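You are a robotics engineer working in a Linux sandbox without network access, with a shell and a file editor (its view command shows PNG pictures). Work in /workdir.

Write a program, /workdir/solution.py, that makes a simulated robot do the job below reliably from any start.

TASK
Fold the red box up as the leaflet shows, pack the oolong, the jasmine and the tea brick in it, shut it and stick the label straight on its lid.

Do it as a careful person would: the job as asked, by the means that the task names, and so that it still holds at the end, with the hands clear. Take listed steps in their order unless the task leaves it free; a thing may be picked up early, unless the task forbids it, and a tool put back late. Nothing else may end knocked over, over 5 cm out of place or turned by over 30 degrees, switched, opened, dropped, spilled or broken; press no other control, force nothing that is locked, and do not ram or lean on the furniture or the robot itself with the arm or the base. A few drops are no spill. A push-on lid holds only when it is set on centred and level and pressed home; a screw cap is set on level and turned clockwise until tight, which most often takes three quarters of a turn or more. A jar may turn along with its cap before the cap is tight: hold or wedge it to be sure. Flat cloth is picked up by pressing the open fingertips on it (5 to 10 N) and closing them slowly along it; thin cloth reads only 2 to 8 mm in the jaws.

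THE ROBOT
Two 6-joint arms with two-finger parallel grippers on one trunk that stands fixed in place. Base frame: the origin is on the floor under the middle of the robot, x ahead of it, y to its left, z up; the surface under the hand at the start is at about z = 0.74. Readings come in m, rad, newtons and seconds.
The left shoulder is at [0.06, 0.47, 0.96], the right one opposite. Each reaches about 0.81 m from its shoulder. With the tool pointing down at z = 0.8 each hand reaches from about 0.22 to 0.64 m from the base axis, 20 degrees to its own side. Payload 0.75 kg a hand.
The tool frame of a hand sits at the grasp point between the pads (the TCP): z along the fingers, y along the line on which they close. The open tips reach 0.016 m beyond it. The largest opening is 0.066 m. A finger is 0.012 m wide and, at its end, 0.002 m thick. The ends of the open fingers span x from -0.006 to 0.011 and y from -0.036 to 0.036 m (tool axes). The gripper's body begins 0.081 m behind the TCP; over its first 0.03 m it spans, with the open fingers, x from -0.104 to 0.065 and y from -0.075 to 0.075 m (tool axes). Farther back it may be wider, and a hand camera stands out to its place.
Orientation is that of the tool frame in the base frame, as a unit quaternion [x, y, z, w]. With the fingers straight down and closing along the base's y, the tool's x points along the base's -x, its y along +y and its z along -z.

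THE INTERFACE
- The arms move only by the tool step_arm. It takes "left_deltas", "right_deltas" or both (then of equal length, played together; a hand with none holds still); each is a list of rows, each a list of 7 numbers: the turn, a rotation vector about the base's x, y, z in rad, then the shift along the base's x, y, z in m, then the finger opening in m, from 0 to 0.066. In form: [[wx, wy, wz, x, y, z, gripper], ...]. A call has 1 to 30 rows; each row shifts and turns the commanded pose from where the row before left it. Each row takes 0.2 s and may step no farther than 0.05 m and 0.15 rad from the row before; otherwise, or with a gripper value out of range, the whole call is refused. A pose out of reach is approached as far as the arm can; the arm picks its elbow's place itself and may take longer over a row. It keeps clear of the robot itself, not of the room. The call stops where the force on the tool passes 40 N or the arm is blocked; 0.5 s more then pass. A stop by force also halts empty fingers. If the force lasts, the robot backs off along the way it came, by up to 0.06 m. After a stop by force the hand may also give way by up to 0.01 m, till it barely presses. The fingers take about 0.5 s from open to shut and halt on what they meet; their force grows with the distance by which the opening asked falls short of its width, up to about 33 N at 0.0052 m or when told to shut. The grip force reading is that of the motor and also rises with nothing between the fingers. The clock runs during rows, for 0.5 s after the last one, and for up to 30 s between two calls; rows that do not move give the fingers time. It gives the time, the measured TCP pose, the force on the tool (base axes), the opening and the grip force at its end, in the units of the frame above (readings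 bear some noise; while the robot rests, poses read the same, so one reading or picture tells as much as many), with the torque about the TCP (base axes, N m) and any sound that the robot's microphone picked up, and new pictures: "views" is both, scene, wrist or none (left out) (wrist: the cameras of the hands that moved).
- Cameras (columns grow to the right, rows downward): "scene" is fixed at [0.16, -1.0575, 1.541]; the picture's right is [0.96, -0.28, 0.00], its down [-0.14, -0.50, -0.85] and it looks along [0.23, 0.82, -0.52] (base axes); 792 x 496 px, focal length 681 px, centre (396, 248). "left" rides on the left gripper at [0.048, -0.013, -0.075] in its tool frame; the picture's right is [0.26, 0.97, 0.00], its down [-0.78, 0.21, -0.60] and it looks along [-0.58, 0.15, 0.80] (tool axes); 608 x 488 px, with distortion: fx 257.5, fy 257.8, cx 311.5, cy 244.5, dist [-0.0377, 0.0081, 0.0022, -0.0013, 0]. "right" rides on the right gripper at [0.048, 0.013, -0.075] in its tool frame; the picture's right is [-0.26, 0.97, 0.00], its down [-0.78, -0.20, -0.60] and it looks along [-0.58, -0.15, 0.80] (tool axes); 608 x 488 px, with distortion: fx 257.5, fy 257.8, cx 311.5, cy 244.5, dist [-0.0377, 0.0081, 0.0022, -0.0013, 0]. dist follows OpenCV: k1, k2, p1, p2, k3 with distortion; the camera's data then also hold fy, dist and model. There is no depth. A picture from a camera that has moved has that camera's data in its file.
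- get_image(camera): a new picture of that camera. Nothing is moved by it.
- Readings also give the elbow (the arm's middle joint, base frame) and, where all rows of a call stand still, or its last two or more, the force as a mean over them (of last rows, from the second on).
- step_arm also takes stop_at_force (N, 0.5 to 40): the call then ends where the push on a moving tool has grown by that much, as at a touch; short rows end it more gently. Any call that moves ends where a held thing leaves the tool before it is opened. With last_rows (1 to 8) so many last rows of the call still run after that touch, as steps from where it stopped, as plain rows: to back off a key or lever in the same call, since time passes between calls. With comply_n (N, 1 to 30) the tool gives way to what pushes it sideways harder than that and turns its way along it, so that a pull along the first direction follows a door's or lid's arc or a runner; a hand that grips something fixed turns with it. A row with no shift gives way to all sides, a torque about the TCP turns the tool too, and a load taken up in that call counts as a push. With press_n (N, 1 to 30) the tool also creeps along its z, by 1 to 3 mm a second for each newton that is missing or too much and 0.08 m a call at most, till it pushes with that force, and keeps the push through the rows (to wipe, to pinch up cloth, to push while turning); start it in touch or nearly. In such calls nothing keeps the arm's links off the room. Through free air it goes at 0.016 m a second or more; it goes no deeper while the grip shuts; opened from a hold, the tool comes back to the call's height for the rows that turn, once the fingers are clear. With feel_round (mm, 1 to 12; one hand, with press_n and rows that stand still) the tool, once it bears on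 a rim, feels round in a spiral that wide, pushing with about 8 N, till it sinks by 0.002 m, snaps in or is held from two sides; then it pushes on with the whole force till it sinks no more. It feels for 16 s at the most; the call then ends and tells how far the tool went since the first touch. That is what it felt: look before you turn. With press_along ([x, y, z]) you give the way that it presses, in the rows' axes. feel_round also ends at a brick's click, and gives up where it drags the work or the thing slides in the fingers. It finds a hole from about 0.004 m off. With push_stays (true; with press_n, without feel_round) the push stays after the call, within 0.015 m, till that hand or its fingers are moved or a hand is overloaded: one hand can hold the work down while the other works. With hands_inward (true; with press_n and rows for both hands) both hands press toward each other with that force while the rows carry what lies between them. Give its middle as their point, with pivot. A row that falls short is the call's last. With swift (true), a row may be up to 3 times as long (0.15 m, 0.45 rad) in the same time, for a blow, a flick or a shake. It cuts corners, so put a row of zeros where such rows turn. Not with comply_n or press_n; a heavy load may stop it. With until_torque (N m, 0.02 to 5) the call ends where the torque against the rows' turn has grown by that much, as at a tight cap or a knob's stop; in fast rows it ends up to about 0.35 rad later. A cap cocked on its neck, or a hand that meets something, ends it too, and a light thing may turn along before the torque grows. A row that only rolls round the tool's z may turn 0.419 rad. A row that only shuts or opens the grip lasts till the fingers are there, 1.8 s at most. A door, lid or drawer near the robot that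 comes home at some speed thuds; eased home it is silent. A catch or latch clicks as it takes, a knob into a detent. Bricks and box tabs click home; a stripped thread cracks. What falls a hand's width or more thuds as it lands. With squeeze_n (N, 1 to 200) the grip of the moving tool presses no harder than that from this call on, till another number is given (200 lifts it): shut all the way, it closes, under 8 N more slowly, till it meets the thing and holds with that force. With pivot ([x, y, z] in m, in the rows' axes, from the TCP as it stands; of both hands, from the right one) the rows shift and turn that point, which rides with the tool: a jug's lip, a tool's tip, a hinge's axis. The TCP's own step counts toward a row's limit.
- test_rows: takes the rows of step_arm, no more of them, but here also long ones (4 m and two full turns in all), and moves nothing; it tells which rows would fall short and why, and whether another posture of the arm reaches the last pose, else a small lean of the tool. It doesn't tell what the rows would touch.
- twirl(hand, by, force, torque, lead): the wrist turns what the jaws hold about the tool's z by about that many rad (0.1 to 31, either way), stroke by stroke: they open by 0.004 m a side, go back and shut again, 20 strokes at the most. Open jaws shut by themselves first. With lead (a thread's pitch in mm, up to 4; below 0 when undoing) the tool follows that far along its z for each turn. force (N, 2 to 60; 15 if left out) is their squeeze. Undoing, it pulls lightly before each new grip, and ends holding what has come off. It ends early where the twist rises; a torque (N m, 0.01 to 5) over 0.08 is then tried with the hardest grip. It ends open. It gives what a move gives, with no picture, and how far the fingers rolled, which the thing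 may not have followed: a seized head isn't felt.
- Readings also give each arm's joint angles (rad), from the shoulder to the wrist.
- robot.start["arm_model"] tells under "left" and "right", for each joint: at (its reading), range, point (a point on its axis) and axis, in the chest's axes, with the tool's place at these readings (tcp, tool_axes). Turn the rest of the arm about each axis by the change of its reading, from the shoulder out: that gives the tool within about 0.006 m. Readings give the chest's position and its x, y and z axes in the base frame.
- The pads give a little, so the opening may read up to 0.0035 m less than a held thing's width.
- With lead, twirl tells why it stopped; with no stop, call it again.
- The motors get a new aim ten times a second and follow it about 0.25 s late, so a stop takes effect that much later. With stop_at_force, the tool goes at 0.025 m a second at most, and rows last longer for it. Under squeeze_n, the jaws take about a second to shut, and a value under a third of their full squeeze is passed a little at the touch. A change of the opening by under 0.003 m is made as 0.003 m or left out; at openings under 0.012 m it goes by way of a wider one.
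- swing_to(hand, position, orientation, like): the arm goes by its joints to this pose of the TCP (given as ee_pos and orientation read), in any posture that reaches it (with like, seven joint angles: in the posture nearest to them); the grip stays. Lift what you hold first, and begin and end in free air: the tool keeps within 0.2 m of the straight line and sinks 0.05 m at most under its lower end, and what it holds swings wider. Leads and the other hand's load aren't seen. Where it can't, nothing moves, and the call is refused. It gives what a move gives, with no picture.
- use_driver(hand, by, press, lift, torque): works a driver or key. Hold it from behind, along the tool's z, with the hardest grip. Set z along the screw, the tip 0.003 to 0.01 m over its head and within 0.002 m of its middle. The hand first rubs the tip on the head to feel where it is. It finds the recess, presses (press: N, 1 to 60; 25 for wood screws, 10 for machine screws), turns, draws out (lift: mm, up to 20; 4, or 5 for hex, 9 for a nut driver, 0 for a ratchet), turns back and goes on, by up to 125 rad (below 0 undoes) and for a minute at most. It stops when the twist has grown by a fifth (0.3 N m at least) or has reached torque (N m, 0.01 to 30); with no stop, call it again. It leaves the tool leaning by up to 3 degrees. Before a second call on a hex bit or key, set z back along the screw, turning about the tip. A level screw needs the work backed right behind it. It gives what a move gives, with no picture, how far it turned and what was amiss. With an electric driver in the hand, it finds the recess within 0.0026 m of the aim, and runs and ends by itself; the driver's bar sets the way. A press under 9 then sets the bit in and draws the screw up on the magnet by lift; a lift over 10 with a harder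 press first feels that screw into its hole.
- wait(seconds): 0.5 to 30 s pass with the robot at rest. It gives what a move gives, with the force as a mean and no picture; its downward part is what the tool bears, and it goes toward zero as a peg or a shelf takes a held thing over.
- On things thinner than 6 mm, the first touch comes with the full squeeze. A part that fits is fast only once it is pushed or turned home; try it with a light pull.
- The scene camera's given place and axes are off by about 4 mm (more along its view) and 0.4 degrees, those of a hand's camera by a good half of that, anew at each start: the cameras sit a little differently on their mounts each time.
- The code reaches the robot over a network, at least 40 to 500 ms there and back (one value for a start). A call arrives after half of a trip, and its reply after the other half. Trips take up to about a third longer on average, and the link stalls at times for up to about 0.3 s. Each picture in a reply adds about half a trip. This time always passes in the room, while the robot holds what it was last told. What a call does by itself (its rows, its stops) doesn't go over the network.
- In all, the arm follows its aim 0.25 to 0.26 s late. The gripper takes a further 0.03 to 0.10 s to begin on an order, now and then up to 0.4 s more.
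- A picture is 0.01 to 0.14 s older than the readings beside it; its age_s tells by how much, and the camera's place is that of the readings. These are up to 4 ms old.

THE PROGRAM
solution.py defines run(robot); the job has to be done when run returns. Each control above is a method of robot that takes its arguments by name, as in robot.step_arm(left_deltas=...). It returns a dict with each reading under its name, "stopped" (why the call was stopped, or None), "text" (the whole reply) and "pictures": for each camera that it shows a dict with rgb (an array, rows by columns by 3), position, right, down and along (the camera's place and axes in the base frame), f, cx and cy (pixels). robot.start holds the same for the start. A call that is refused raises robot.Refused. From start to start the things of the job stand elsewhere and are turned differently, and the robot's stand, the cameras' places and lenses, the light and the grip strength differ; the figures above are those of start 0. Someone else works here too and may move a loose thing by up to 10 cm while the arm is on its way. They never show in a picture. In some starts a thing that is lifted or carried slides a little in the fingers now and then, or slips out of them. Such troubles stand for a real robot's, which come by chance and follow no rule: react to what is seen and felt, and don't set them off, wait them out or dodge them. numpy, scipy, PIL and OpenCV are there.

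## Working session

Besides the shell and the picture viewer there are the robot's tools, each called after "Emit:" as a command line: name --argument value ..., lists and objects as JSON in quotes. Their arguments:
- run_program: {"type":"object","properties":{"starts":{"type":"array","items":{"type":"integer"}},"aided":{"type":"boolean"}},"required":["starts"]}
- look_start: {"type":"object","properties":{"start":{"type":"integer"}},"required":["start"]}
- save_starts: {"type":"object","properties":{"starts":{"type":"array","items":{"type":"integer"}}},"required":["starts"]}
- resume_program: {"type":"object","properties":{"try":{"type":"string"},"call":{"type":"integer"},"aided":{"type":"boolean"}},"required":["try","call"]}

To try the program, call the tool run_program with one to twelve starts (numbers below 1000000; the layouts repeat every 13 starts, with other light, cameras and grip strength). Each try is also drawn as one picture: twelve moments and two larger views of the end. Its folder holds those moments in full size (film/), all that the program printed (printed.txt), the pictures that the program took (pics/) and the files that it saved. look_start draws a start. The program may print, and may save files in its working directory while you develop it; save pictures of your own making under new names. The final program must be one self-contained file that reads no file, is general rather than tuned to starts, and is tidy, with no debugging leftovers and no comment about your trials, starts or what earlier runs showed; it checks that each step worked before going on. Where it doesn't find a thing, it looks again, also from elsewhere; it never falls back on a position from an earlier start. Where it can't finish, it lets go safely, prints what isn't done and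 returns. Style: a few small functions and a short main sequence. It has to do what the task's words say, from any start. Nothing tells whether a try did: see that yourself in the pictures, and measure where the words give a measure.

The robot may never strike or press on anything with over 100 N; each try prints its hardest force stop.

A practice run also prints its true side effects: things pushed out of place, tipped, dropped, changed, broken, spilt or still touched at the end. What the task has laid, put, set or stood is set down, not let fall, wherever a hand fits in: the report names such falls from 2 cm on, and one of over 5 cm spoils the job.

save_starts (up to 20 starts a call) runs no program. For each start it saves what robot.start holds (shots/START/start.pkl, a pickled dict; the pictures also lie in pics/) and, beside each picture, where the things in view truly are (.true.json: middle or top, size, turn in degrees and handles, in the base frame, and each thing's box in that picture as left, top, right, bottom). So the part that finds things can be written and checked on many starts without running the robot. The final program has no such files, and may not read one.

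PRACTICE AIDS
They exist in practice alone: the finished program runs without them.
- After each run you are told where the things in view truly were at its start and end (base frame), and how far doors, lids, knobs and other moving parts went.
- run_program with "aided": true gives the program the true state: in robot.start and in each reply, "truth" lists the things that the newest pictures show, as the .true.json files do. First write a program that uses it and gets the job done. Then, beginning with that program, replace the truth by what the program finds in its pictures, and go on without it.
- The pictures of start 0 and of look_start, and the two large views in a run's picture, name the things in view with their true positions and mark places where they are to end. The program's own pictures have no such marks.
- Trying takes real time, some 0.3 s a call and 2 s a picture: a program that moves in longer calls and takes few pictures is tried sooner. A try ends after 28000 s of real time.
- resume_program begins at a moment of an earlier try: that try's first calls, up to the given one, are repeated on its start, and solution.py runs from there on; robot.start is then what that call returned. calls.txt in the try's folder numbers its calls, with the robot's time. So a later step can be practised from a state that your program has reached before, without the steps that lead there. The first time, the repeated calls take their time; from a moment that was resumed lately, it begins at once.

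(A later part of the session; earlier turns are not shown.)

```bash
cd /workdir; cat room.py dev.py geo.py; cat mk.sh e.py
```

```text
# ---------------------------------------------------------------- keeping clear
def grid(lo,hi,step):
    return np.stack(np.meshgrid(*[np.linspace(a,b,int((b-a)/step)+2 if b>a else 1) for a,b in zip(lo,hi)],indexing='ij'),-1).reshape(-1,len(lo))
def _sheet(poly):
    P=np.array(poly,np.float32); inner=[p for p in grid(P.min(0),P.max(0),16) if cv2.pointPolygonTest(P,tuple(map(float,p)),True)>4]
    return np.vstack([_corners(poly,8.),np.reshape(inner,(-1,2))/1000])
SHEETS={n:_sheet(p[3]) for n,p in PANELS.items()}
CUBE=grid((-1,-1,-1),(1,1,1),3)
def hand_parts(side,width):
    """Middles and half sizes of the blocks that enclose a hand, in its tool axes; the fingers come last."""
    h=width*500
    B=[(-22,22,-75,75,-105,-81),(-28,28,-32,32,-215,-105),(-104,-22,-22,22,-135,-84),(22,65,-13*side-14,-13*side+14,-98,-70)]
    for x0,x1,t,z0,z1 in ((-20,20,34,-81,-55),(-16,17,26,-55,-30),(-12,15,17,-30,-9),(-7,12,10,-9,6),(-3,10,4,6,16)):
        B+=[(x0,x1,h,h+t,z0,z1),(x0,x1,-h-t,-h,z0,z1)]
    B=np.reshape(B,(-1,3,2))/1000
    return B.mean(2),np.ptp(B,axis=2)/2
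def hand_points(a,q,width):
    p,R=a.tool(q); mid,half=hand_parts(a.side,width)
    return p+np.vstack([m+grid(-h,h,.022) for m,h in zip(mid,half)])@R.T
def box_points(g,ang,skip=()):
    Rb,tb=g.box()
    P=[SHEETS[n]@R[:,:2].T+t for n,(R,t) in panel_poses(ang).items() if n not in skip and (R[2,2]<.999 or t[2]>.002)]
    return np.vstack([np.zeros((0,3)),*P])@Rb.T+tb
def gaps(a,q,width,points):
    """How far each block of the hand stays from the points, the table and the robot's own platform."""
    p,R=a.tool(q); mid,half=hand_parts(a.side,width)
    L=(points-p)@R; L=L[(np.abs(L+[.02,0,.1])<[.15,.14,.18]).all(1)]
    C=p+(mid[:,None]+half[:,None]*CUBE)@R.T
    d=np.minimum(C[...,2]-TABLE,np.maximum(C[...,0]-.17,C[...,2]-.84)).min(1)
    if len(L): d=np.minimum(d,np.linalg.norm(np.maximum(np.abs(L[:,None]-mid)-half,0),axis=2).min(0))
    return np.minimum(d,.06)
def obstacles(g,a):
    b=g.other(a)
    return np.vstack([box_points(g,g.ang),hand_points(b,b.q,b.width),*g.fixed.values()])
def flipped(q): return np.r_[q[:3],wrap(q[3]+np.pi),-q[4],wrap(q[5]+np.pi)]
def turns_over(qa,qb): return qa[4]*qb[4]<0 or (min(abs(qa[4]),abs(qb[4]))<.25 and abs(qa[3]-qb[3])>.5)
def route(g,a,goal,width):
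    """The shortest chain of joint moves to goal, by way of raised poses, that keeps clear of everything."""
    points=obstacles(g,a); width=max(width,a.grip)
    def gap(q):
        d=gaps(a,q,width,points).min(); p=a.tip(q)[0]
        return min(d,p[2]-TABLE-.03,np.linalg.norm(points-p,axis=1).min()-a.load) if a.load else d
    nodes=[a.aim,goal]
    for q in (a.aim,goal):
        p,R=a.tip(q); home=unit([.06-p[0],.47*a.side-p[1],0])
        nodes+=[a.solve(p+d,R,q) for d in (UP*.05,UP*.12,-R[:,2]*.07,UP*.08+home*.08,UP*.16+home*.12)]
    nodes+=[np.array([q0,-.1,1.5,0,q4,0]) for q0 in (.4,.8) for q4 in (1.2,.5,-.5)]
    nodes+=[np.r_[.6,-.1,1.4,q[3:]] for q in (a.aim,goal)]
    nodes=[q for q in nodes if q is not None]; room=[gap(q) for q in nodes]
    def free(i,j):
        qa,qb=nodes[i],nodes[j]; n=int(np.abs(qb-qa)@[30,30,20,10,12,6])+2
        want=.04 if turns_over(qa,qb) else .022
        return all(gap(qa+(qb-qa)*k/n)>min(want,room[i]+.002*k,room[j]+.002*(n-k))-.004 for k in range(1,n))
    N=np.array(nodes); cost=np.abs(N[:,None]-N)@[3,3,2,1,1,.5]+.3
    cost[:,[k>1 and d<.022 for k,d in enumerate(room)]]=np.inf; known=set()
    while True:
        length,before=dijkstra(np.where(np.isfinite(cost),cost,0),indices=0,return_predecessors=True)
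        if np.isinf(length[1]): raise Failed(f'the {a.name} hand finds no free way')
        chain=[1]
        while chain[0]: chain.insert(0,before[chain[0]])
        for step in zip(chain,chain[1:]):
            if step not in known and not free(*step): cost[step]=np.inf; break
            known.add(step)
        else: return [nodes[k] for k in chain[1:]]
def travel(g,a,pose,then=()):
    """Through free air to a pose, in a posture from which the hand can go on to the poses in then."""
    goal=a.posture([pose,*then]); width=a.grip if pose[2] is None else pose[2]; way=[]
    def run():
        if way and not g.move({a:[(*a.tip(q),width,np.zeros(3),q) for q in way]},step=.045,turn=.14,joint=True): raise Failed(f'the {a.name} hand met something on its way')
        way.clear()
    for q in route(g,a,goal,width):
        if turns_over(way[-1] if way else a.aim,q): run(); a.swing(q)
        else: way.append(q)
    if not way and abs(a.grip-width)>.002: way.append(goal)
    run()
def ease(qs):
    """Degrees that the joints keep from their limits, a straight elbow and a straight wrist."""
    d=np.degrees(qs)
    return min(d[:,2].min()-40,np.abs(d[:,4]).min()-10,(np.degrees(HI)-d)[:,[1,2,4]].min()*1.5,(d-np.degrees(LO))[:,4].min()*1.5,172-np.abs(d[:,[3,5]]).max())
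def merit(a,poses,points):
    """The least margin, in mm or degrees, with which the hand can go through the poses."""
    options=a.postures(poses)
    if not options: return -50.
    qs=max(options,key=ease); q=qs[0]; least=ease(qs)
    for pose in poses:
        q=a.solve(*pose[:2],q); d=gaps(a,q,pose[2] or 0,points)*1000
        least=min(least,d[:4].min()-4,d[4:-4].min()+8,d[-4:].min()+14)
    return least
NAMES={'front wall':'front','back wall':'back','lid':'lid','tuck flap':'tuck'}
for _w,_k in (('left','L'),('right','R')):
    NAMES.update({f'{_w} front ear':'fear'+_k,f'{_w} back ear':'bear'+_k,f'{_w} outer wall':'outer'+_k,f'{_w} wall top':'top'+_k,f'{_w} inner wall':'inner'+_k,f'{_w} lid wing':'wing'+_k})
def true_angles(T): return {NAMES[t['name'][8:]]:t['now'] for t in T or [] if 'now' in t}
def true_box(T):
    b=[t for t in T or [] if t['name']=='red box']
    return np.array([*b[0]['centre'][:2],np.radians(b[0]['yaw'])]) if b else None
_N=[0]
def overlay(view,A,o,ang):
    im=view.rgb[...,::-1].copy(); Q=model_points(ang)[0]@A.T+o
    for p,z in zip(view.pix(Q),Q[:,2]):
        if z>0.01 and np.abs(p).max()<5000: cv2.circle(im,tuple(np.round(p).astype(int).tolist()),0,(255,255,0),-1)
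    return im
def snap(g,tag,arm=None,save=True):
    v=g.look(arm); A=true_angles(g.truth); b=[t for t in g.truth or [] if t['name']=='red box']
    print(f'[{_N[0]}] {tag}:',' '.join(f'{k}={a:.0f}' for k,a in sorted(A.items()) if abs(a)>1.5),(b[0]['centre'],b[0]['yaw'],b[0]['tilt']) if b else '',
          ' '.join(f'{a.name[0]}{g.local(a.tip()[0]).round().astype(int)}e{(a.error()@g.box()[0]*1000).round().astype(int)}' for a in g.arms if a.tip()[0][2]<0.95))
    if save: cv2.imwrite(f's{_N[0]:02d}_{tag}.png',v.rgb[...,::-1]); _N[0]+=1
    return v
def calibrate(g):
    L,R=g.arms
    for a in g.arms: g.fit_fingers(g.look(a,g.robot.start['pictures'][a.name]))
    for k,(x,y,z,fw,inw,roll) in enumerate([(.30,.14,.92,0,.1,.3),(.36,.13,.86,.2,.5,1.5),(.24,.13,.85,.6,.1,.5),(.40,.15,.86,-.4,.4,1.3),(.34,.2,.85,.1,.9,2.2)]):
        c=g.at(0,0)
        g.move({a:(np.array([x+c[0]-.36,y*a.side+c[1],z]),frame([fw,-a.side*inw,-1],[-np.cos(roll),a.side*np.sin(roll),0])) for a in g.arms},step=.04,joint=True)
        for a in g.arms:
            v=g.look(a); f=g.track(v); None
    f=g.track(g.look())

class Counter:
    def __init__(s,robot): s._r=robot; s.n=0; s.start=robot.start; s.Refused=robot.Refused
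    def __getattr__(s,k):
        f=getattr(s._r,k)
        def call(**a):
            s.n+=1; return f(**a)
        return call
def ckpt(g,name):
    d=dict(n=g.robot.n,rig={k:v for k,v in g.__dict__.items() if k not in('robot','reply','left','right','arms','truth')},arms=[{k:v for k,v in a.__dict__.items() if k!='rig'} for a in g.arms])
    pickle.dump(d,open(f'ck_{name}.pkl','wb')); print(f'CKPT {name} call {g.robot.n}')
def begin(robot):
    g=Rig.__new__(Rig); robot=Counter(robot)
    if RESUME:
        d=pickle.loads(RESUME); g.__dict__.update(d['rig']); g.robot=robot; g.reply=robot.start; robot.n=d['n']
        g.left,g.right=g.arms=tuple(Arm.__new__(Arm) for _ in range(2))
        for a,s in zip(g.arms,d['arms']): a.__dict__.update(s); a.rig=g
        return g
    g.__init__(robot)
    g.x[36:]=true_box(robot.start['truth']); g.P[36:,36:]=np.diag([.001,.001,.01])**2
    calibrate(g); true_things(g); ckpt(g,'cal')
    return g
SIZE={'oolong':(.046,.046,.036),'jasmine':(.046,.046,.036),'tea brick':(.076,.032,.022)}
def block(xy,yaw,lo,hi): return grid(lo,hi,.015)@rz(yaw).T+[xy[0],xy[1],TABLE]
def put_down(g,name,xy,yaw):
    g.things[name]=np.r_[xy[:2],yaw]; l,w,h=SIZE[name]; g.fixed[name]=block(xy,yaw,(-l/2,-w/2,h/2),(l/2,w/2,h))
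def true_things(g):
    g.things={}
    for t in g.robot.start['truth']:
        if t['name'] in SIZE: put_down(g,t['name'],t['centre'],np.radians(t['yaw']))
        if t['name']=='label':
            g.label=np.r_[t['centre'][:2],np.radians(t['yaw'])]
            g.fixed['dispenser']=np.vstack([block(t['centre'],np.radians(t['yaw']),(-.055,.015,.02),(.055,.15,.085)),block(t['centre'],np.radians(t['yaw']),(-.037,-.023,.075),(.037,.023,.075))])
def truth(g,tag,*cams):
    A={}; b=None
    for c in cams or g.arms:
        v=g.look(c if c!='s' else None); A.update(true_angles(g.truth)); b=([(t['centre'],t['yaw'],t['tilt']) for t in g.truth if t['name']=='red box'] or [b])[0]
        cv2.imwrite(f's{_N[0]:02d}_{tag}.png',v.rgb[...,::-1]); _N[0]+=1
    print(f'[{_N[0]-1}]',tag,*[f'{k}={x:.0f}' for k,x in sorted(A.items()) if abs(x)>1.5],b,*[f'{a.name[0]}{g.local(a.tip()[0]).round().astype(int)}e{(a.error()@g.box()[0]*1000).round().astype(int)}' for a in g.arms if a.tip()[0][2]<0.86]); return A
W3=np.array([0,0,1.])
def cs(deg): return np.cos(np.radians(deg)),np.sin(np.radians(deg))
def crease_pose(a,heel,out,cam,skew,angle,width,lift=0.,grip=None,push=0.):
    """One fingertip at heel, the other one width away on a panel that has risen by angle."""
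    out,cam=np.array(out,float),np.array(cam,float); c,s=cs(angle); ck,sk=cs(skew)
    span=out*c+W3*s; normal=W3*c-out*s
    point=np.array([*heel,2.6+lift])+span*width/2+normal*4.7*abs(sk)
    return a.pose(point,normal*ck+cam*sk,cam,width/1000 if grip is None else grip,(0,0,-push))
def astride(a,panel,ang,point,slant,cam,grip,away=0.,push=(0,0,0)):
    """The fingers on either face of a panel, the tips at point, the hand lying in its plane."""
    R,t=panel_poses(ang)[panel]; c,s=cs(slant); back=R@[c,s,0]
    return a.pose(R@[*point,0]+t*1000+W3*1.3+back*away,back,cam*(R@[-s,c,0]),grip,push)
def ear_pose(a,v,wall,ear,grip,away=0.,push=(0,0,0),slant=28,point=(112,78)):
    name,panel=('back','bearR') if v>0 else ('front','fearR')
    return astride(a,panel,{name:wall,panel:ear},(point[0],v*point[1]),v*slant,-v,grip,away,push)
def att(az,tilt,roll):
    """A hand's back and camera directions: it leans by tilt toward az; at roll 0 the camera is on its low side."""
    M=rz(np.radians(az))@ry(np.radians(tilt))@rz(np.radians(roll))
    return M[:,2],M[:,0]
def hold_pose(a,u,v,lean,lift=0.,push=0.):
    return a.pose((u,v,5+lift),*att(*lean),.004,(0,0,-push))
def ear_point(v,ear,clear=5.5,r=33,z=18):
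    c,s=cs(ear)
    return (90+r*c+clear*s,v*(54-r*s+clear*c),z)
def mix(a,b,f): return np.add(a,np.subtract(b,a)*np.clip(f,0,1))
def ear_poses(a,v,angles,P):
    out=[]
    for t in angles:
        c,s=cs(t)
        out.append(a.pose(ear_point(v,t,z=P[0]),*att(*mix(P[1:4],P[4:7],t/146)),0.,(-s,-v*c,0)))
    return out
def side_pose(a,u,z,tilt,width,tip=0):
    """Across the side wall, leaning outward by tilt; u and z place the outer fingertip if tip is 1."""
    c,s=cs(tilt); d=-tip*width/2
    return a.pose((u+c*d,-22,z-s*d),(s,-.1,c),(.1*s,1,.1*c),width/1000)
def side_grip(a,outer,top,inner,width=0,r=28):
    R,t=panel_poses({'outerR':outer,'topR':top,'innerR':inner})['innerR']; u,_,z=R[:,0]*(151+r)+t*1000
    return side_pose(a,u,z+1.3,90-outer-top-inner,width)
CATCH=((208,6,46),(193,6,42),(186,13,36),(176,21,28),(164,27,18),(155,29,12))
RAISE=((0,0,84),(30,3,55),(60,5,30),(88,5,13))
EAR_LEAN={1:(20,-5,37,124,-8,42,82),-1:(22,10,35,60,10,40,78)}
def lid_pose(a,grip,away=0.,push=0.,slant=62,cam=1,z=88):
    c,s=cs(slant)
    return a.pose((68+s*away,52,z+c*away),(s,0,c),(c*cam,0,-s*cam),grip,(0,0,-push))
def poke_pose(a,u,z,push=0.):
    """Closed fingertips inside the box, reaching across to the far side wall."""
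    c,s=cs(31)
    return a.pose((-u,-14,z),(s,-.11,c),(0,1,0),0.,(-push,0,0))
def fork_pose(a,u,z,lean=66,push=(0,0,0),width=44,roll=36):
    """From outside: the lower fingertip at u and z on the side wall, the upper finger over its ridge."""
    (c,s),(cr,sr)=cs(lean),cs(roll); low,v=np.array([c,0,-s]),np.array([0,1.,0])
    return a.pose(np.array([u,-8,z])-(cr*low-sr*v)*width/2,(s,0,c),cr*v+sr*low,width/1000,push)
FORK=((175,36),(150,36),(125,37),(105,38),(95,38))
POKE=((57,72),(57,48),(58,36),(63,26),(70,20))
def flap_poses(a,panel,point,angles,leans,ang={},clear=5.5):
    """Closed fingertips that push a flap round by its printed face; the hand's attitude goes through leans."""
    out=[]; leans=np.array(leans,float)
    for t in angles:
        R,o=panel_poses({'back':90,**ang,panel:t})[panel]
        lean=[np.interp(t,np.linspace(0,146,len(leans)),k) for k in leans.T]
        out.append(a.pose(R@[*point,-clear]+o*1000+W3*1.3,*att(*lean),0.,R[:,2]))
    return out
WING_LEAN=((10,68,90),(-40,68,130))
TUCK_LEAN=((-55,19,45),(-95,37,160))
def tuck_grip(a,tuck,grip,away=0.):
    R,o=panel_poses({'back':90,'tuck':tuck})['tuck']; back=att(-62,62,0)[0]; back=unit(back-R[:,2]*(back@R[:,2])*.6)
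    return a.pose(R@[25,230,0]+o*1000+W3*1.3+back*away,back,np.cross(back,-R[:,2]),grip)
def corner_pose(a,lid,width=28,steep=33,slant=15,away=0.,push=0.):
    """Astride a wing's crease: one fingertip on the lid, the other one on the wing."""
    R,o=panel_poses({'back':90,'lid':lid})['lid']; (c,s),(ck,sk)=cs(steep),cs(slant)
    back,across=R@[c*ck,sk,-s*ck],R@[s,0,c]
    return a.pose(R@[62,174,-1.3]+o*1000+W3*1.3+across*width/2+back*away,back,np.cross(across,back),width/1000,(0,0,-push))
def edge_pose(a,lid,tuck,steep,away=0.,push=0.,inset=26):
    """Astride the tuck flap's crease: one fingertip on the lid, the other one where it bends the flap to tuck."""
    R,o=panel_poses({'back':90,'lid':lid})['lid']; (c,s),(ct,st),(ck,sk)=cs(steep),cs(tuck),cs(np.interp(lid,(25,60),(24,10)))
    width=min((1.3+inset*st-1.3*ct)/max(-cs(tuck+steep)[0],.1),62); back,across=R@[sk,c*ck,-s*ck],R@[0,s,c]
    return a.pose(R@[-12,202-inset,-1.3]+o*1000+W3*1.3+across*width/2+back*away,back,(1,0,0),width/1000,(0,0,-push))
def held_pose(xy,z,toward,grip,lean=20):
    """The grasp of a thing that stands at xy; the hand leans toward that bearing, its camera on top."""
    c,s=cs(lean); out=np.array([np.cos(toward),np.sin(toward),0]); back=UP*c+out*s
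    return np.array([*xy[:2],TABLE+z])-out*s*.006,frame(-back,UP*s-out*c),grip
SLOTS={'tea brick':(44,0),'oolong':(-3,19),'jasmine':(-42,-17)}
def stop_pose(a,gap=0.): return a.pose((12,56.5+gap,38),*att(*STOP),0.)
STOP=(26,49,91)
def label_pose(place,z,pitch,grip,away=0.,depth=.008):
    """Fingers over and under the near edge of a label that lies at place (x, y, turn)."""
    M=rz(place[2]); c,s=cs(pitch); ahead=M@[0,c,-s]
    return np.array([*place[:2],TABLE+z])+M@[0,depth-.023,0]-ahead*away,frame(ahead,M@[-1,0,0]),grip
def press_pose(a,u,v,z,push=0.,grip=0.): return a.pose((u,v,z),*att(*PRESS),grip,(0,0,-push))
PRESS=(18,30,170)
# mk.sh X.py [checkpoint.pkl]
cat core.py vis.py room.py dev.py geo.py job.py > solution.py
python3 -c "
import sys,pickle
f=sys.argv[1] if len(sys.argv)>1 else None
print('RESUME='+(repr(open(f,'rb').read()) if f else 'None'))
if f: print('resume at call',pickle.load(open(f,'rb'))['n'],file=sys.stderr)" $2 >> solution.py
cat $1 >> solution.py
def run(robot):
    g=Rig(Counter(robot)); L,R=g.arms; out=[]; T={}
    def keep(name,r):
        a=g.left if name=='left' else g.right
        out.append(dict(name=name,pic=r['pictures'][name],q=a.q.copy(),width=a.width)); T.update({t['name']:t for t in r.get('truth',[])})
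    for n in ('left','right','scene'): keep(n,robot.start)
    def shoot(*names):
        for n in names: keep(n,robot.get_image(camera=n))
    for k,(x,y,z,fw,inw,roll) in enumerate([(.42,.14,.98,.35,.1,0),(.44,.36,.98,.35,0,0),(.27,.42,.98,-.1,0,0)]):
        g.move({a:(np.array([x,y*a.side,z]),frame([fw,-a.side*inw,-1],[-np.cos(roll),a.side*np.sin(roll),0])) for a in g.arms},step=.045,joint=True); shoot('left','right')
    shoot('scene')
    b=true_box(T.values()); c=b[:2]+rz(b[2])[:2,1]*.04; c=np.clip(c,(.37,-.04),(.45,.06))
    for x,y,z,fw,inw,roll in [(-.1,.14,.92,0,.1,.3),(-.04,.13,.86,.2,.5,1.5),(-.15,.13,.86,.6,.1,.5),(0,.15,.86,-.3,.4,1.3),(-.06,.2,.86,.1,.9,2.2)]:
        g.move({a:(np.array([x+c[0],y*a.side+c[1],z]),frame([fw,-a.side*inw,-1],[-np.cos(roll),a.side*np.sin(roll),0])) for a in g.arms},step=.04,joint=True); shoot('left','right')
    pickle.dump(dict(views=out,truth=T),open('survey.pkl','wb'))
```

```bash
cd /workdir; cat job.py; cat chk.py
```

```text
def rest_pose(a): return a.pose((205,-60,160),*att(-20,4,-10),OPEN)
def rest(g,*arms):
    for a in arms: travel(g,a,rest_pose(a))
def backed(pose,d): return (pose[0]-pose[1][:,2]*d,*pose[1:3])
def raised(pose,d): return (pose[0]+UP*d,*pose[1:3])
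def opened(pose,grip): return (*pose[:2],grip)
def own(a,name): return name+a.name[0].upper()
def report(g,tag,fs,free):
    t=true_box(g.truth); A=true_angles(g.truth)
    print('  ',tag,[f and (f['n'],round(f['rms'],1)) for f in fs],*[f"{k}={g.ang.get(k,0):.0f}/{A.get(k,np.nan):.0f}" for k in free],'' if t is None else (g.x[36:]-t)*1000)
def see(g,*arms,**free):
    fs=[]
    for a in arms:
        p=g.local(a.tip()[0]); v=g.look(a); f=g.track(v,free); fs.append(f); d=g.local(a.tip()[0])-p
        if np.abs(d).max()>2.5: print('   see moved',a.name[0],d)
        if f: cv2.imwrite(f'o{g.robot.n:03d}.png',overlay(v,f['A'],f['o'],f['ang']))
    if any(not f or f['n']<40 or f['rms']>1.25 for f in fs): report(g,'see',fs,free)
def locate(g,*arms,**free):
    views=[]; T=[]
    for a in arms: views.append(g.look(a)); T+=g.truth or []
    g.truth=T
    score,box,ang=g.search(views,g.x[36:],free,.016)
    g.x[36:]=box; g.ang.update(ang); g.loosen(.004,.03); fs=[]
    for v in views:
        f=g.track(v,{n:4 for n in free}); fs.append(f)
        if f: cv2.imwrite(f'o{g.robot.n:03d}{v.arm.name[0] if v.arm else "s"}.png',overlay(v,f['A'],f['o'],f['ang']))
    report(g,f'locate {score:.2f}',fs,free)
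def lever_up(g,arms,name,edge,span,out,cam,skew,angle):
    """Pin the card with one finger and roll the panel up by its edge with the other."""
    heel=np.array(edge)-np.array(out[:2])*span; roll={a:-3.5 for a in arms}
    def pose(turn,width,**k): return {a:crease_pose(a,heel,out,cam,skew,roll[a]+turn,width,**k) for a in arms}
    def path(way,**k): return g.move({a:[w[a] for w in way] for a in arms},**k)
    wide=span+4; tight=(span-8)/1000
    for a in arms: travel(g,a,pose(0,wide,lift=60)[a],[pose(k,wide)[a] for k in (0,angle)])
    locate(g,*arms)
    g.move(pose(0,wide,lift=22),step=.015); see(g,*arms)
    g.move(pose(0,wide,lift=8),step=.004)
    for a in arms: g.settle(a)
    g.move(pose(0,wide,lift=1,push=11),free=False)
    for _ in range(9):
        outer=[a for a in arms if a.torque@np.cross(UP,a.dir(*out))<.25]
        if not outer: break
        for a in outer: roll[a]+=.6
        g.move(pose(0,wide,lift=1,push=11),free=False)
    path([pose(k,span,lift=1,push=11,grip=tight) for k in (0,0,0,0,0,.5,1,2,4)],free=False,squeeze_n=6); w=np.array([a.width for a in arms])*1000
    path([pose(angle,span-3,lift=1,push=11,grip=tight)],free=False,turn=.06,squeeze_n=7,hold=3); g.robot.wait(seconds=6)
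    print('  width',span,list(roll.values()),w,np.array([a.width for a in arms])*1000)
    path([pose(angle*.6,span-2,lift=1,push=8,grip=tight)],free=False,turn=.1)
    path([pose(angle*.6,wide,lift=k) for k in (2,6,30)],free=False,step=.012,squeeze_n=200)
    g.move(pose(0,wide,lift=60),step=.02,turn=.14)
    for a in arms: g.ang[own(a,name)]=20
    locate(g,*arms,**{own(a,name):10 for a in arms})
def hold(g,a,u,v,lean):
    travel(g,a,hold_pose(a,u,v,lean,90),[hold_pose(a,u,v,lean)]); see(g,a)
    g.move({a:hold_pose(a,u,v,lean,8)},step=.015); g.move({a:hold_pose(a,u,v,lean,0,11)},free=False)
def let_go(g,a):
    p,R=a.tip(a.aim); g.move({a:[(p+UP*.002,R),(p+UP*.09,R)]},free=False,step=.02); rest(g,a)
def sweep(g,a,poses,limit,force=0.):
    """Push along the poses with as much force as it takes to keep up with them."""
    for p,R,grip,n in poses:
        if not g.move({a:(p,R,grip,n*force)},free=False,step=.012): raise Failed(f'the {a.name} hand was stopped')
        J=levers(a.side,a.q)@n; lag=-a.error()@n
        force=float(np.clip(force+lag/(J@(J/STIFF)),0,limit)); print(f'   lag {lag*1000:.1f} f {force:.1f}',end='')
    print()
    return force
def wall_names(a,v): return ('back',own(a,'bear')) if v>0 else ('front',own(a,'fear'))
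def low_pose(a,v,wall,grip,away=0.): return ear_pose(a,v,wall,46-wall/12,grip,away,slant=15 if v>0 else 6,point=(113,80))
OVER=((56,22),(75,13),(90,5),(105,-5),(120,-14),(135,-21),(149,-27))
def high_pose(a,v,wall,grip,away=0.,push=0.): return ear_pose(a,v,wall,np.interp(wall,*zip(*OVER)),grip,away,(0,0,-push),34 if v>0 else 27,(116,84))
def crease_ear(g,a,v): lever_up(g,[a],'bear' if v>0 else 'fear',(138.5,71*v),56,(1,0,0),(0,-1,0),22 if v>0 else 12,42)
def lift_wall(g,a,v):
    name,ear=wall_names(a,v); top=64 if v>0 else 54
    travel(g,a,low_pose(a,v,0,.044,50),[low_pose(a,v,w,0) for w in (0,30,top)]); see(g,a,**{ear:4})
    g.move({a:low_pose(a,v,0,.044,20)},step=.012); see(g,a,**{ear:4})
    g.move({a:low_pose(a,v,0,.044,2)},step=.008)
    g.move({a:low_pose(a,v,0,0)},free=False,hold=2,squeeze_n=200); print('  width',a.width)
    g.move({a:[low_pose(a,v,w,0) for w in np.linspace(0,top,5)]},free=False,turn=.08); g.robot.wait(seconds=6); truth(g,'lifted',g.other(a))
    g.move({a:low_pose(a,v,top*.62,0)},free=False,turn=.08)
    g.move({a:low_pose(a,v,top*.62,.04)},free=False,hold=1); g.move({a:low_pose(a,v,top*.62,.04,55)},step=.015)
    g.ang[name]=top*.55; g.ang[ear]=24; locate(g,a,**{name:8,ear:5})
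def turn_wall(g,a,v):
    name,ear=wall_names(a,v); b=g.other(a)
    travel(g,a,high_pose(a,v,56,.056,55),[high_pose(a,v,w,0) for w,_ in OVER]); see(g,a,**{name:4,ear:4})
    g.move({a:high_pose(a,v,50,.056,20)},step=.012); see(g,a,**{name:4,ear:4})
    g.move({a:high_pose(a,v,50,.056)},step=.008); g.move({a:high_pose(a,v,56,0)},free=False,hold=2,squeeze_n=200); print('  width',a.width)
    g.ang[name]=56; let_go(g,b)
    g.move({a:[high_pose(a,v,w,0,push=4) for w,_ in OVER[1:]]},free=False,turn=.09); g.robot.wait(seconds=12); truth(g,'over',b)
    g.move({a:[high_pose(a,v,w,0) for w,_ in OVER[:1:-1]]},free=False,turn=.12)
    g.move({a:high_pose(a,v,90,.05)},free=False,hold=1); g.move({a:high_pose(a,v,90,.05,60)},step=.015)
    g.ang[name]=85; g.ang[ear]=0; rest(g,a); locate(g,*g.arms,**{name:8,ear:6})
def finger(a,xy,z,push=(0,0,0)):
    return np.array([*xy[:2],TABLE+z]),frame([.05,-.12*a.side,-1],[-.5,a.side,0]),.004,np.array(push,float)
def drag(g,points,goal):
    """Press a fingertip of each hand on the card and move it to goal."""
    b0=g.x[36:].copy(); pivot=np.array([0,.04,0]); d=np.array(goal)-b0
    def spot(p,f):
        c0,c1=(np.r_[b[:2],0]+rz(b[2])@pivot for b in (b0,goal))
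        return c0+f*(c1-c0)+rz(b0[2]+f*d[2])@(np.r_[p,0]/1000-pivot)
    press=dict(free=False,press_n=3,press_along=[0,0,-1])
    for a,p in points.items(): travel(g,a,finger(a,spot(p,0),.05))
    g.move({a:finger(a,spot(p,0),.011) for a,p in points.items()},step=.015)
    g.move({a:finger(a,spot(p,0),.007) for a,p in points.items()},hold=3,**press)
    n=int(max(np.linalg.norm(spot(p,1)-spot(p,0)) for p in points.values())/.012)+1
    def pull(p,f): return 2*unit(spot(p,f)-spot(p,f-.02))
    g.move({a:[finger(a,spot(p,f),.007,pull(p,f)) for f in np.arange(1,n+1)/n] for a,p in points.items()},step=.02,**press)
    print('  lag',*[a.error()*1000 for a in points])
    g.move({a:finger(a,a.tip()[0],.06) for a in points},free=False,step=.012)
    for a in points: a.swing(a.solve(*finger(a,a.tip()[0],.1)[:2]))
    g.x[36:]=goal; rest(g,*g.arms); locate(g,*g.arms)
def grasp_pose(a,xy,z,yaw,lean,grip):
    home=unit([.06-xy[0],.47*a.side-xy[1],0]); c,s=cs(lean)
    return np.array([*xy[:2],TABLE+z]),framey(-UP*c-home*s,[-np.sin(yaw),np.cos(yaw),0]),grip
def park(g,a,name,to):
    x=g.things[name]; h=SIZE[name][2]; others=np.vstack([p for n,p in g.fixed.items() if n!=name])
    yaw=max(np.radians(range(0,360,30)),key=lambda y:merit(a,[grasp_pose(a,p,h-.022,y,0,OPEN) for p in (x,to)],others))
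    travel(g,a,grasp_pose(a,x,h+.04,yaw,0,OPEN)); g.move({a:grasp_pose(a,x,h-.022,yaw,0,OPEN)},step=.012)
    g.move({a:grasp_pose(a,x,h-.022,yaw,0,0)},free=False,hold=3,squeeze_n=20); print('  width',a.width)
    g.move({a:[grasp_pose(a,x,h-.012,yaw,0,0),grasp_pose(a,to,h-.012,yaw,0,0),grasp_pose(a,to,h-.023,yaw,0,0)]},free=False,step=.012)
    g.move({a:grasp_pose(a,to,h-.023,yaw,0,OPEN)},free=False,hold=2,squeeze_n=200); g.move({a:grasp_pose(a,to,h+.04,yaw,0,OPEN)}); put_down(g,name,to,0)
def fold_ear(g,a,v):
    name=wall_names(a,v)[1]; P=EAR_LEAN[v]; wall=wall_names(a,v)[0]
    first=ear_poses(a,v,[-32],P)[0]; arc=ear_poses(a,v,(0,25,50,75,95,115,132,146,146),P)
    travel(g,a,backed(first,.06),[first,*arc]); see(g,a,**{name:5,wall:3})
    g.move({a:first[:3]},step=.012)
    sweep(g,a,arc,6); g.robot.wait(seconds=8); truth(g,name,a)
    way=[p[:3] for p in ear_poses(a,v,(130,110,90,70,55),P)]
    g.move({a:way+[backed(way[-1],.07)]},free=False,step=.012); g.ang[name]=82; truth(g,name,a)
def raise_side(g,a):
    names=[own(a,n) for n in ('outer','top','inner')]
    catch=[side_pose(a,u,z,6,w,1) for u,z,w in CATCH]; up=[side_grip(a,*k) for k in RAISE]
    travel(g,a,raised(catch[0],.05),catch+up); see(g,a,**{names[2]:4})
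    g.move({a:raised(catch[0],.006)},step=.012); g.settle(a)
    g.move({a:catch},step=.005,free=False); truth(g,'caught',a)
    g.move({a:up[0]},free=False,hold=2,squeeze_n=200); print('  width',a.width)
    g.move({a:up[1:]},free=False,step=.01); g.robot.wait(seconds=6); truth(g,'raised',a)
    back=side_grip(a,58,3,24); g.move({a:[side_grip(a,72,4,18),back]},free=False,step=.012)
    g.move({a:opened(back,.05)},free=False,hold=1); g.move({a:raised(opened(back,.05),.045)})
    g.ang.update(zip(names,(50,3,25))); truth(g,'let',a)
def fold_side(g,a):
    b=g.other(a); hold_lid(g,b); raise_side(g,a); fork_side(g,a); release_lid(g,b); latch_side(g,a)
def stroke_pose(a,v,slant,z,grip,push=0.):
    c,s=cs(slant)
    return a.pose((90.5,v,z),(.03,-s,c),(0,c,s),grip,(0,0,-push))
def stroke(g,a,v,slant,z,to,push):
    """Draw a folded ear down between the pads, which pulls its wall upright."""
    g.move({a:stroke_pose(a,v,slant,z,.03)},step=.012); g.settle(a)
    g.move({a:stroke_pose(a,v,slant,z,.014)},free=False,hold=1); g.move({a:stroke_pose(a,v,slant,z,0)},free=False,hold=9,squeeze_n=4); print('  width',a.width)
    g.move({a:[stroke_pose(a,v,slant,to+2,0,5),stroke_pose(a,v,slant,to,0,push)]},free=False,step=.004); truth(g,'stroked',a)
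def unstroke(g,a,v,slant,z):
    g.move({a:stroke_pose(a,v,slant,z,.03)},free=False,hold=2,squeeze_n=200)
def hold_lid(g,a):
    travel(g,a,lid_pose(a,.05,75),[lid_pose(a,0)]); g.move({a:lid_pose(a,.05)},step=.015); g.settle(a)
    g.move({a:lid_pose(a,0)},free=False,hold=2,squeeze_n=200); print('  width',a.width); g.move({a:lid_pose(a,0,push=4)},free=False)
def release_lid(g,a):
    g.move({a:[lid_pose(a,0),lid_pose(a,.05),lid_pose(a,.05)]},free=False); g.move({a:lid_pose(a,.05,80)},step=.015)
def fork_side(g,a):
    names=[own(a,n) for n in ('outer','top','inner')]; way=[fork_pose(a,*k) for k in FORK]
    travel(g,a,backed(way[0],.03),way); see(g,a,**dict(zip(names,(6,3,6)))); g.move({a:way[0]}); g.settle(a)
    g.move({a:way[1:]},free=False,step=.008); truth(g,'upright',a)
    g.move({a:[fork_pose(a,94,28,push=(-1,0,-2)),fork_pose(a,94,22,push=(-1,0,-4))]},free=False,step=.004); truth(g,'fork',a)
    g.ang.update(zip(names,(90,25,85)))
def latch_side(g,a):
    b=g.other(a); way=[poke_pose(b,*k) for k in POKE]
    travel(g,b,raised(way[0],.03),way); g.move({b:way},free=False,step=.007); g.clicks=0; truth(g,'in',b)
    for down,side in ((10,1),(10,1),(11,2),(13,1),(13,3)):
        g.move({a:fork_pose(a,94,21,push=(-side,0,-4)),b:poke_pose(b,80,24,side)},free=False,step=.004); truth(g,'near',b)
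        g.move({a:fork_pose(a,93,18,push=(-side,0,-down)),b:poke_pose(b,83,11,side)},free=False,step=.002,hold=1); truth(g,'press',b)
        if g.clicks: break
        g.move({b:[poke_pose(b,76,13),poke_pose(b,74,24)],a:fork_pose(a,94,20,push=(0,0,-down))},free=False,step=.004)
    g.move({b:poke_pose(b,74,16),a:fork_pose(a,95,20,push=(0,0,-4))},free=False)
    g.move({b:[way[-1],way[1],raised(way[0],.04)]},free=False,step=.015); g.move({a:[fork_pose(a,99,30),fork_pose(a,150,55)]},free=False)
    g.ang.update(zip([own(a,n) for n in ('outer','top','inner')],(89.5,93,86)))
def pack(g,a,name):
    x=g.things[name]; l,w,h=SIZE[name]; z=h-.014 if l==w else .008; others=np.vstack([p for n,p in g.fixed.items() if n!=name])
    ways=np.radians(range(0,360,20)) if l==w else x[2]+np.array([0,np.pi])
    way=max(ways,key=lambda y:merit(a,[held_pose(x,k,y,OPEN) for k in (z,z+.06)],others))
    travel(g,a,held_pose(x,z+.05,way,OPEN)); g.move({a:held_pose(x,z,way,OPEN)},step=.012); g.settle(a)
    g.move({a:held_pose(x,z,way,0)},free=False,hold=4,squeeze_n=20); print('  width',a.width); del g.fixed[name]
    g.move({a:held_pose(x,z+.07,way,0)},free=False,step=.015); a.load=l/2+.005
    def over(dz,grip=0): return held_pose(g.at(*SLOTS[name],0),z+CARD+dz,g.x[38]-np.pi/2,grip)
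    def front(dz): return held_pose(g.at(SLOTS[name][0],-35),z+dz,g.x[38]-np.pi/2,0)
    travel(g,a,front(.085),[over(.085),over(0)]); see(g,a); g.move({a:[over(.07),over(.055)]}); g.settle(a); truth(g,'over',a); print('  width',a.width)
    g.move({a:over(-.001)},free=False,step=.01,hold=1); loose=a.width+.008
    g.move({a:over(-.001,loose)},free=False,hold=2,squeeze_n=200); g.move({a:over(.06,loose)},step=.015); a.load=0; truth(g,'set',a)
    print('  ',[(t['name'],g.local(np.array(t['centre'])).round(),t['yaw']) for t in g.truth if t['name'] in SIZE])
def fold_flap(g,a,panel,name,point,leans):
    def poses(*angles): return flap_poses(a,panel,point,angles,leans)
    first=poses(-30)[0]; arc=poses(0,25,50,75,95,115,132,146,146)
    travel(g,a,backed(first,.05),[first,*arc]); g.move({a:first[:3]},step=.012)
    sweep(g,a,arc,6); truth(g,name,a)
    way=[p[:3] for p in poses(130,110,90,70,55)]
    g.move({a:way+[backed(way[-1],.05)]},free=False,step=.012); g.ang[name]=80; truth(g,name,a)
def crease_lid(g):
    """Pinch both wings flat, so that they stay in, and by them fold the lid most of the way down and back."""
    lid=g.ang.get('lid',0)
    def both(*k,**kw): return {a:corner_pose(a,*k,**kw) for a in g.arms}
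    def pinch(lid,push=0.): return {a:(p[0],p[1],0.,p[3]) for a,p in both(lid,11.5,26,push=push).items()}
    for a in g.arms: travel(g,a,corner_pose(a,lid,45,away=50),[corner_pose(a,k,10,22) for k in (0,35,70)])
    g.move(both(lid,45),step=.012)
    for a in g.arms: g.settle(a)
    g.move(both(lid,19,29),free=False,step=.005)
    g.move(pinch(lid),free=False,hold=6,squeeze_n=9); print('  width',*[a.width for a in g.arms])
    g.move(pinch(lid,2.5),free=False); g.move(pinch(25,2.5),free=False,step=.008); truth(g,'25')
    g.move({a:[pinch(k)[a] for k in (48,72)] for a in g.arms},free=False,step=.008); truth(g,'72')
    g.move({a:[pinch(k)[a] for k in (50,31)] for a in g.arms},free=False,step=.008); truth(g,'31')
    g.move({a:[corner_pose(a,31,22,28),corner_pose(a,30,44,38),corner_pose(a,28,48,38,away=60)] for a in g.arms},free=False,step=.01,squeeze_n=200)
    g.ang.update(lid=30,wingL=94,wingR=94); rest(g,*g.arms); locate(g,*g.arms,lid=8,tuck=6,wingL=6,wingR=6); truth(g,'creased')
def shut(g):
    L,R=g.arms; lid=g.ang['lid']
    def go(*way,**k): g.move({L:[edge_pose(L,*w) for w in way]},free=False,step=.005,**k)
    travel(g,R,raised(stop_pose(R,12),.04),[stop_pose(R)]); g.move({R:[stop_pose(R,10),stop_pose(R)]},step=.01); g.settle(R); truth(g,'stop')
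    travel(g,L,edge_pose(L,lid,40,50,45),[edge_pose(L,*k) for k in ((lid,120,30),(69,112,34),(90,20,62))])
    g.move({L:edge_pose(L,lid,40,50)},step=.012); g.settle(L); truth(g,'astride')
    go((lid+3,122,30),hold=1); truth(g,'bent')
    go((45,122,30),(56,122,30)); truth(g,'56')
    go((63,120,31)); truth(g,'entry'); go((69,112,34)); truth(g,'in'); g.clicks=0
    go((71,40,50),(90,20,62)); truth(g,'down')
    go((91,20,62,0,12),hold=2); truth(g,'pressed')
    g.move({L:edge_pose(L,90,20,62,away=60),R:[stop_pose(R,10),raised(stop_pose(R,12),.05)]},free=False); g.ang.update(lid=90,tuck=90,wingL=90,wingR=90); truth(g,'free')
for _f in ('core','vis','room','dev','geo','job'): exec(open(f'/workdir/{_f}.py').read())
PART=['rail','motor','d405','cam']+[f'f{k}{s}' for k in (4,3,2,1,0) for s in '+-']
class Fake:
    start={s+k:v for s in('left','right') for k,v in(('_joint angles',[.9,.2,0,1.3,0,1.6,.9]),('_gripper_width',.066),('_wrist_force',[0,0,0]))}
def rig(cx=.38,cy=0,yaw=-90):
    g=Rig(Fake); g.x[36:]=[cx,cy,np.radians(yaw)]; return g
def joints(qs):
    d=np.degrees(qs)
    return min(d[:,2].min()-42,np.abs(d[:,4]).min()-12,(np.degrees(HI)-d)[:,[1,2,4]].min()*1.5,(d-np.degrees(LO))[:,4].min()*1.5,170-np.abs(d[:,[3,5]]).max())
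def assess(g,a,way,extra=None,show=False,fing=8,floor=0):
    """way: list of (pose,ang,skip). Returns the worst margin (mm or deg)."""
    opts=a.postures([w[0] for w in way])
    if not opts:
        if show: print('NO WAY',[None if (q:=a.solve(*w[0][:2])) is None else np.degrees(q).round().astype(int).tolist() for w in way])
        return -60-10*sum(a.solve(*w[0][:2]) is None for w in way)
    qs=max(opts,key=joints); m=joints(qs); q=qs[0]; soft=[m]
    for pose,ang,skip in way:
        q=min(qs,key=lambda k:np.linalg.norm(a.tip(k)[0]-pose[0])+np.abs(a.tip(k)[1]-pose[1]).sum()*.1) if show else a.solve(*pose[:2],q)
        w=pose[2] or 0; E=np.zeros((0,3)) if extra is None else extra
        d=gaps(a,q,w,np.vstack([box_points(g,ang,skip),E]))*1000; d[4:]+=fing; d[-4:]+=fing
        if skip: d[:4]=np.minimum(d[:4],gaps(a,q,w,box_points(g,ang))[:4]*1000)
        p,R=a.tool(q); mid,half=hand_parts(a.side,w); low=((p+(mid[:4,None]+half[:4,None]*CUBE)@R.T)[...,2].min()-TABLE)*1000
        soft+=[d.min(),low-floor]
        if show: print(' ',{k:round(v) for k,v in ang.items() if k in show},np.degrees(q).round().astype(int),'low %d'%low,*[f'{PART[k]}:{d[k]:.0f}' for k in np.argsort(d)[:3] if d[k]<30])
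    if show: print('  joints',round(m))
    soft=np.array(soft); return -3*np.log(np.exp(-soft/3).sum())
def optimise(fun,x0,sd,n=250,seed=0):
    r=np.random.default_rng(seed); x=np.array(x0,float); b=fun(x); sd=np.array(sd,float)
    for k in range(n):
        y=x+sd*r.normal(size=len(x))*(1-.85*k/n)*(r.random(len(x))<.45); c=fun(y)
        if c>b: x,b=y,c
    return round(b,1),x.round()
def depth(a,q,width,points):
    """Signed gap (mm) of each block of the hand to the points."""
    p,R=a.tool(q); mid,half=hand_parts(a.side,width); L=(points-p)@R
    if not len(L): return np.full(len(mid),60.)
    D=np.abs(L[:,None]-mid)-half
    d=np.linalg.norm(np.maximum(D,0),axis=2)
    return np.minimum(d.min(0)*1000,60)-1.5*np.sqrt((d==0).sum(0))
def clear(g,a,pose,ang,skip=(),extra={},show=False,fing=4,q=None):
    """Soft least margin of one pose; returns (margin,q)."""
    o=a.postures([pose])
    if not o: return -80.,None
    q=max(o,key=joints)[0]; w=pose[2] or 0; Rb,tb=g.box(); T=panel_poses(ang)
    obs={n:(SHEETS[n]@R[:,:2].T+t)@Rb.T+tb for n,(R,t) in T.items() if n not in skip and n!='base'}; obs.update(extra)
    rows=[(joints(q[None]),'joints')]; f=np.r_[[0]*4,[fing]*6,[fing*2]*4]
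    for n,P in obs.items():
        d=depth(a,q,w,P)+f; k=d.argmin(); rows.append((d[k],n+'/'+PART[k]))
    d=gaps(a,q,w,np.zeros((0,3)))*1000; d[4:]+=20; rows.append((d.min()-3,'floor/'+PART[d.argmin()]))
    rows.sort()
    if show: print('  ',a.name[0],np.degrees(q).round().astype(int),*[f'{n}:{d:.0f}' for d,n in rows[:4]])
    return softmin([r[0] for r in rows]),q
def softmin(v,k=2.5): v=np.array(v,float); m=v.min(); return m-k*np.log(np.exp(-(v-m)/k).sum())
```

```bash
cd /workdir; for r in 048 050 058 059; do echo "== $r"; sed -n '/^RESUME=/,$p' runs/${r}_*/solution.py | tail -n +2 | cut -c1-260; done; ls runs/060_start13; cat shots/3/pics/*scene.true.json | head -c 2500
```

```text
== 048
def run(robot):
    g=begin(robot); L,R=g.arms; g.loud=0
    fork_side(g,L); release_lid(g,R); g.loud=1; latch_side(g,L); g.loud=0
    rest(g,L,R); locate(g,L,R,lid=5); truth(g,'end'); ckpt(g,'sides')
== 050
def run(robot):
    g=begin(robot); L,R=g.arms; g.loud=0
    for n in SLOTS: pack(g,L,n)
    rest(g,L); locate(g,L,R,lid=5); ckpt(g,'packed')
    hold_lid(g,R); fold_flap(g,L,'wingR','wingL',(115,166),WING_LEAN); fold_flap(g,L,'tuck','tuck',(25,236),TUCK_LEAN)
    travel(g,L,tuck_grip(L,80,.05,55),[tuck_grip(L,80,0)]); see(g,L,tuck=8); g.move({L:tuck_grip(L,g.ang['tuck'],.05)},step=.012)
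    g.move({L:tuck_grip(L,g.ang['tuck'],0)},free=False,hold=2); print('  width',L.width); release_lid(g,R)
    fold_flap(g,R,'wingR','wingR',(115,166),WING_LEAN); rest(g,R)
    g.move({L:[tuck_grip(L,g.ang['tuck'],.05)]*2},free=False); g.move({L:tuck_grip(L,g.ang['tuck'],.05,60)}); rest(g,L)
    locate(g,L,R,lid=6,tuck=8,wingL=8,wingR=8); truth(g,'flaps'); ckpt(g,'flaps')
    shut(g); rest(g,L); locate(g,L,R,lid=6); truth(g,'end'); ckpt(g,'shut')
== 058
def lab(g,tag,*cams):
    truth(g,tag,*cams); print('   ',[(t['centre'],t['yaw'],t['tilt'],t['foot_top_z'],t['size']) for t in g.truth if t['name']=='label'],g.right.tip()[0]*1000,g.right.width,g.right.force)
def run(robot):
    g=begin(robot); L,R=g.arms; g.loud=0
    P=g.label; Q=np.r_[g.at(22,0)[:2],g.x[38]]
    travel(g,R,label_pose(P,.076,16,.03,.04),[label_pose(P,.076,16,.03),label_pose(Q,.06,30,0)]); print(np.degrees(R.q))
    g.move({R:label_pose(P,.076,16,.03)},step=.008); g.settle(R); lab(g,'at',R)
    g.move({R:label_pose(P,.076,16,0)},free=False,hold=3); lab(g,'shut',R)
    g.move({R:label_pose(P,.08,16,0,.012)},free=False,step=.003); lab(g,'pull',R)
    g.move({R:label_pose(P,.09,16,0,.05)},free=False,step=.008); lab(g,'off','s',R)
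    g.move({R:label_pose(Q,.11,30,0)},step=.03,joint=True); lab(g,'over',L,R); ckpt(g,'held')
    travel(g,L,L.pose((40,0,170),*att(-10,25,0),OPEN)); lab(g,'watch',L)
    for z in (.075,.066,.06,.056):
        g.move({R:label_pose(Q,z,30,0)},step=.004,free=False); lab(g,f'z{z}',R,L)
== 059
def lab(g,tag,*cams):
    truth(g,tag,*cams); print('   ',[(g.local(np.array(t['centre'])).round(),t['yaw'],t['tilt'],t['foot_top_z']) for t in g.truth if t['name']=='label'],g.right.width,g.right.force,g.left.force)
def run(robot):
    g=begin(robot); L,R=g.arms; g.loud=0
    Q=np.r_[g.at(22,2)[:2],g.x[38]]
    travel(g,L,press_pose(L,10,10,130))
    g.move({R:label_pose(Q,.08,32,0)},step=.01); g.settle(R); g.move({R:label_pose(Q,.064,32,0)},step=.003,free=False); lab(g,'laid',R)
    g.move({L:press_pose(L,-18,12,64)},step=.012); g.move({L:press_pose(L,-18,12,54,6)},step=.004,free=False); lab(g,'pinned',R)
    g.move({R:label_pose(Q,.067,32,.008)},free=False,hold=3); lab(g,'open',R)
    for d in (.005,.01,.016,.03):
        p=label_pose(Q,.066,32,.008); g.move({R:(p[0]-g.box()[0][:,1]*d,*p[1:])},step=.002,free=False); lab(g,f'back{d}',R)
    g.move({R:backed(R.tip(R.aim)+(.008,),.04)}); lab(g,'away',R)
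    for u,v in ((-18,0),(-18,-10),(-18,-19),(-18,19)):
        g.move({L:press_pose(L,u,v,54,6)},step=.003,free=False); lab(g,f'wipe{v}',R)
    g.move({L:press_pose(L,u,v,55)},free=False); g.move({L:press_pose(L,u,v,120)}); lab(g,'done',L,R)
calls.txt
film
film.png
pics
printed.txt
solution.py
survey.pkl
{"time_s": 0.0, "things": [{"name": "red box", "centre": [0.354, 0.047, 0.741], "size": [0.186, 0.103, 0.003], "yaw": -114.0, "tilt": 0, "foot_top_z": [0.74, 0.743], "box": [354, 269, 451, 350]}, {"name": "oolong", "centre": [0.264, 0.317, 0.758], "size": [0.046, 0.046, 0.036], "yaw": 71.0, "tilt": 0, "foot_top_z": [0.74, 0.776], "box": [389, 414, 416, 447]}, {"name": "red box inside", "top": [0.358, 0.045, 0.743], "size": [0.142, 0.076], "yaw": -114.0}, {"name": "jasmine", "centre": [0.382, 0.312, 0.758], "size": [0.046, 0.046, 0.036], "yaw": 47.0, "tilt": 0, "foot_top_z": [0.74, 0.776], "box": [328, 392, 354, 424]}, {"name": "tea brick", "centre": [0.524, 0.263, 0.751], "size": [0.076, 0.032, 0.022], "yaw": 8.0, "tilt": 0, "foot_top_z": [0.74, 0.762], "box": [261, 354, 304, 379]}, {"name": "label", "centre": [0.46, -0.384, 0.815], "size": [0.074, 0.046, 0.0], "yaw": -61.0, "tilt": 0, "foot_top_z": [0.815, 0.816], "box": [406, 134, 431, 155]}, {"name": "red box left inner wall", "centre": [0.425, 0.208, 0.741], "handles": [[0.432, 0.224, 0.741]], "moves": "turns", "axis": [0.92, -0.4, 0.0], "pivot": [0.415, 0.185, 0.741], "now": 0.0, "shut_open": [90.0, 0.0], "box": [318, 338, 369, 383]}, {"name": "red box left wall top", "centre": [0.414, 0.182, 0.741], "moves": "turns", "axis": [0.92, -0.4, 0.0], "pivot": [0.412, 0.179, 0.741], "now": -0.0, "shut_open": [90.0, 0.0], "box": [334, 337, 371, 367]}, {"name": "red box left front ear", "centre": [0.33, 0.18, 0.741], "handles":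 [[0.341, 0.194, 0.741]], "moves": "turns", "axis": [0.92, -0.4, 0.0], "pivot": [0.319, 0.16, 0.741], "now": -0.0, "shut_open": [90.0, 0.0], "box": [377, 349, 410, 374]}, {"name": "red box left outer wall", "centre": [0.402, 0.156, 0.741], "moves": "turns", "axis": [0.92, -0.4, 0.0], "pivot": [0.392, 0.132, 0.741], "now": -0.0, "shut_open": [90.0, 0.0], "box": [334, 320, 390, 367]}, {"name": "red box right outer wall", "centre": [0.307, -0.062, 0.741], "moves": "turns", "axis": [-0.92, 0.4, 0.0], "pivot": [0.317, -0.039, 0.741], "now": -0.0, "shut_open": [90.0, 0.0], "box": [414, 256, 466, 295]}, {"name": "red box right wall top", "centre": [0.295, -0.089, 0.741], "moves": "turns", "axis": [-0.92, 0.4, 0.0], "pivot": [0.296, -0.085, 0.741], "now": -0.0, "shut_open": [90.0, 0.0], "box": [431, 255, 467, 280]}, {"name": "red box right front ear", "centre": [0.24, -0.026, 0.741], "handles": [[0.237, -0.043, 0.741]], "moves": "turns", "axis": [-0.92, 0.4, 0.0], "pivot": [0.247, -0.004, 0.741]
```

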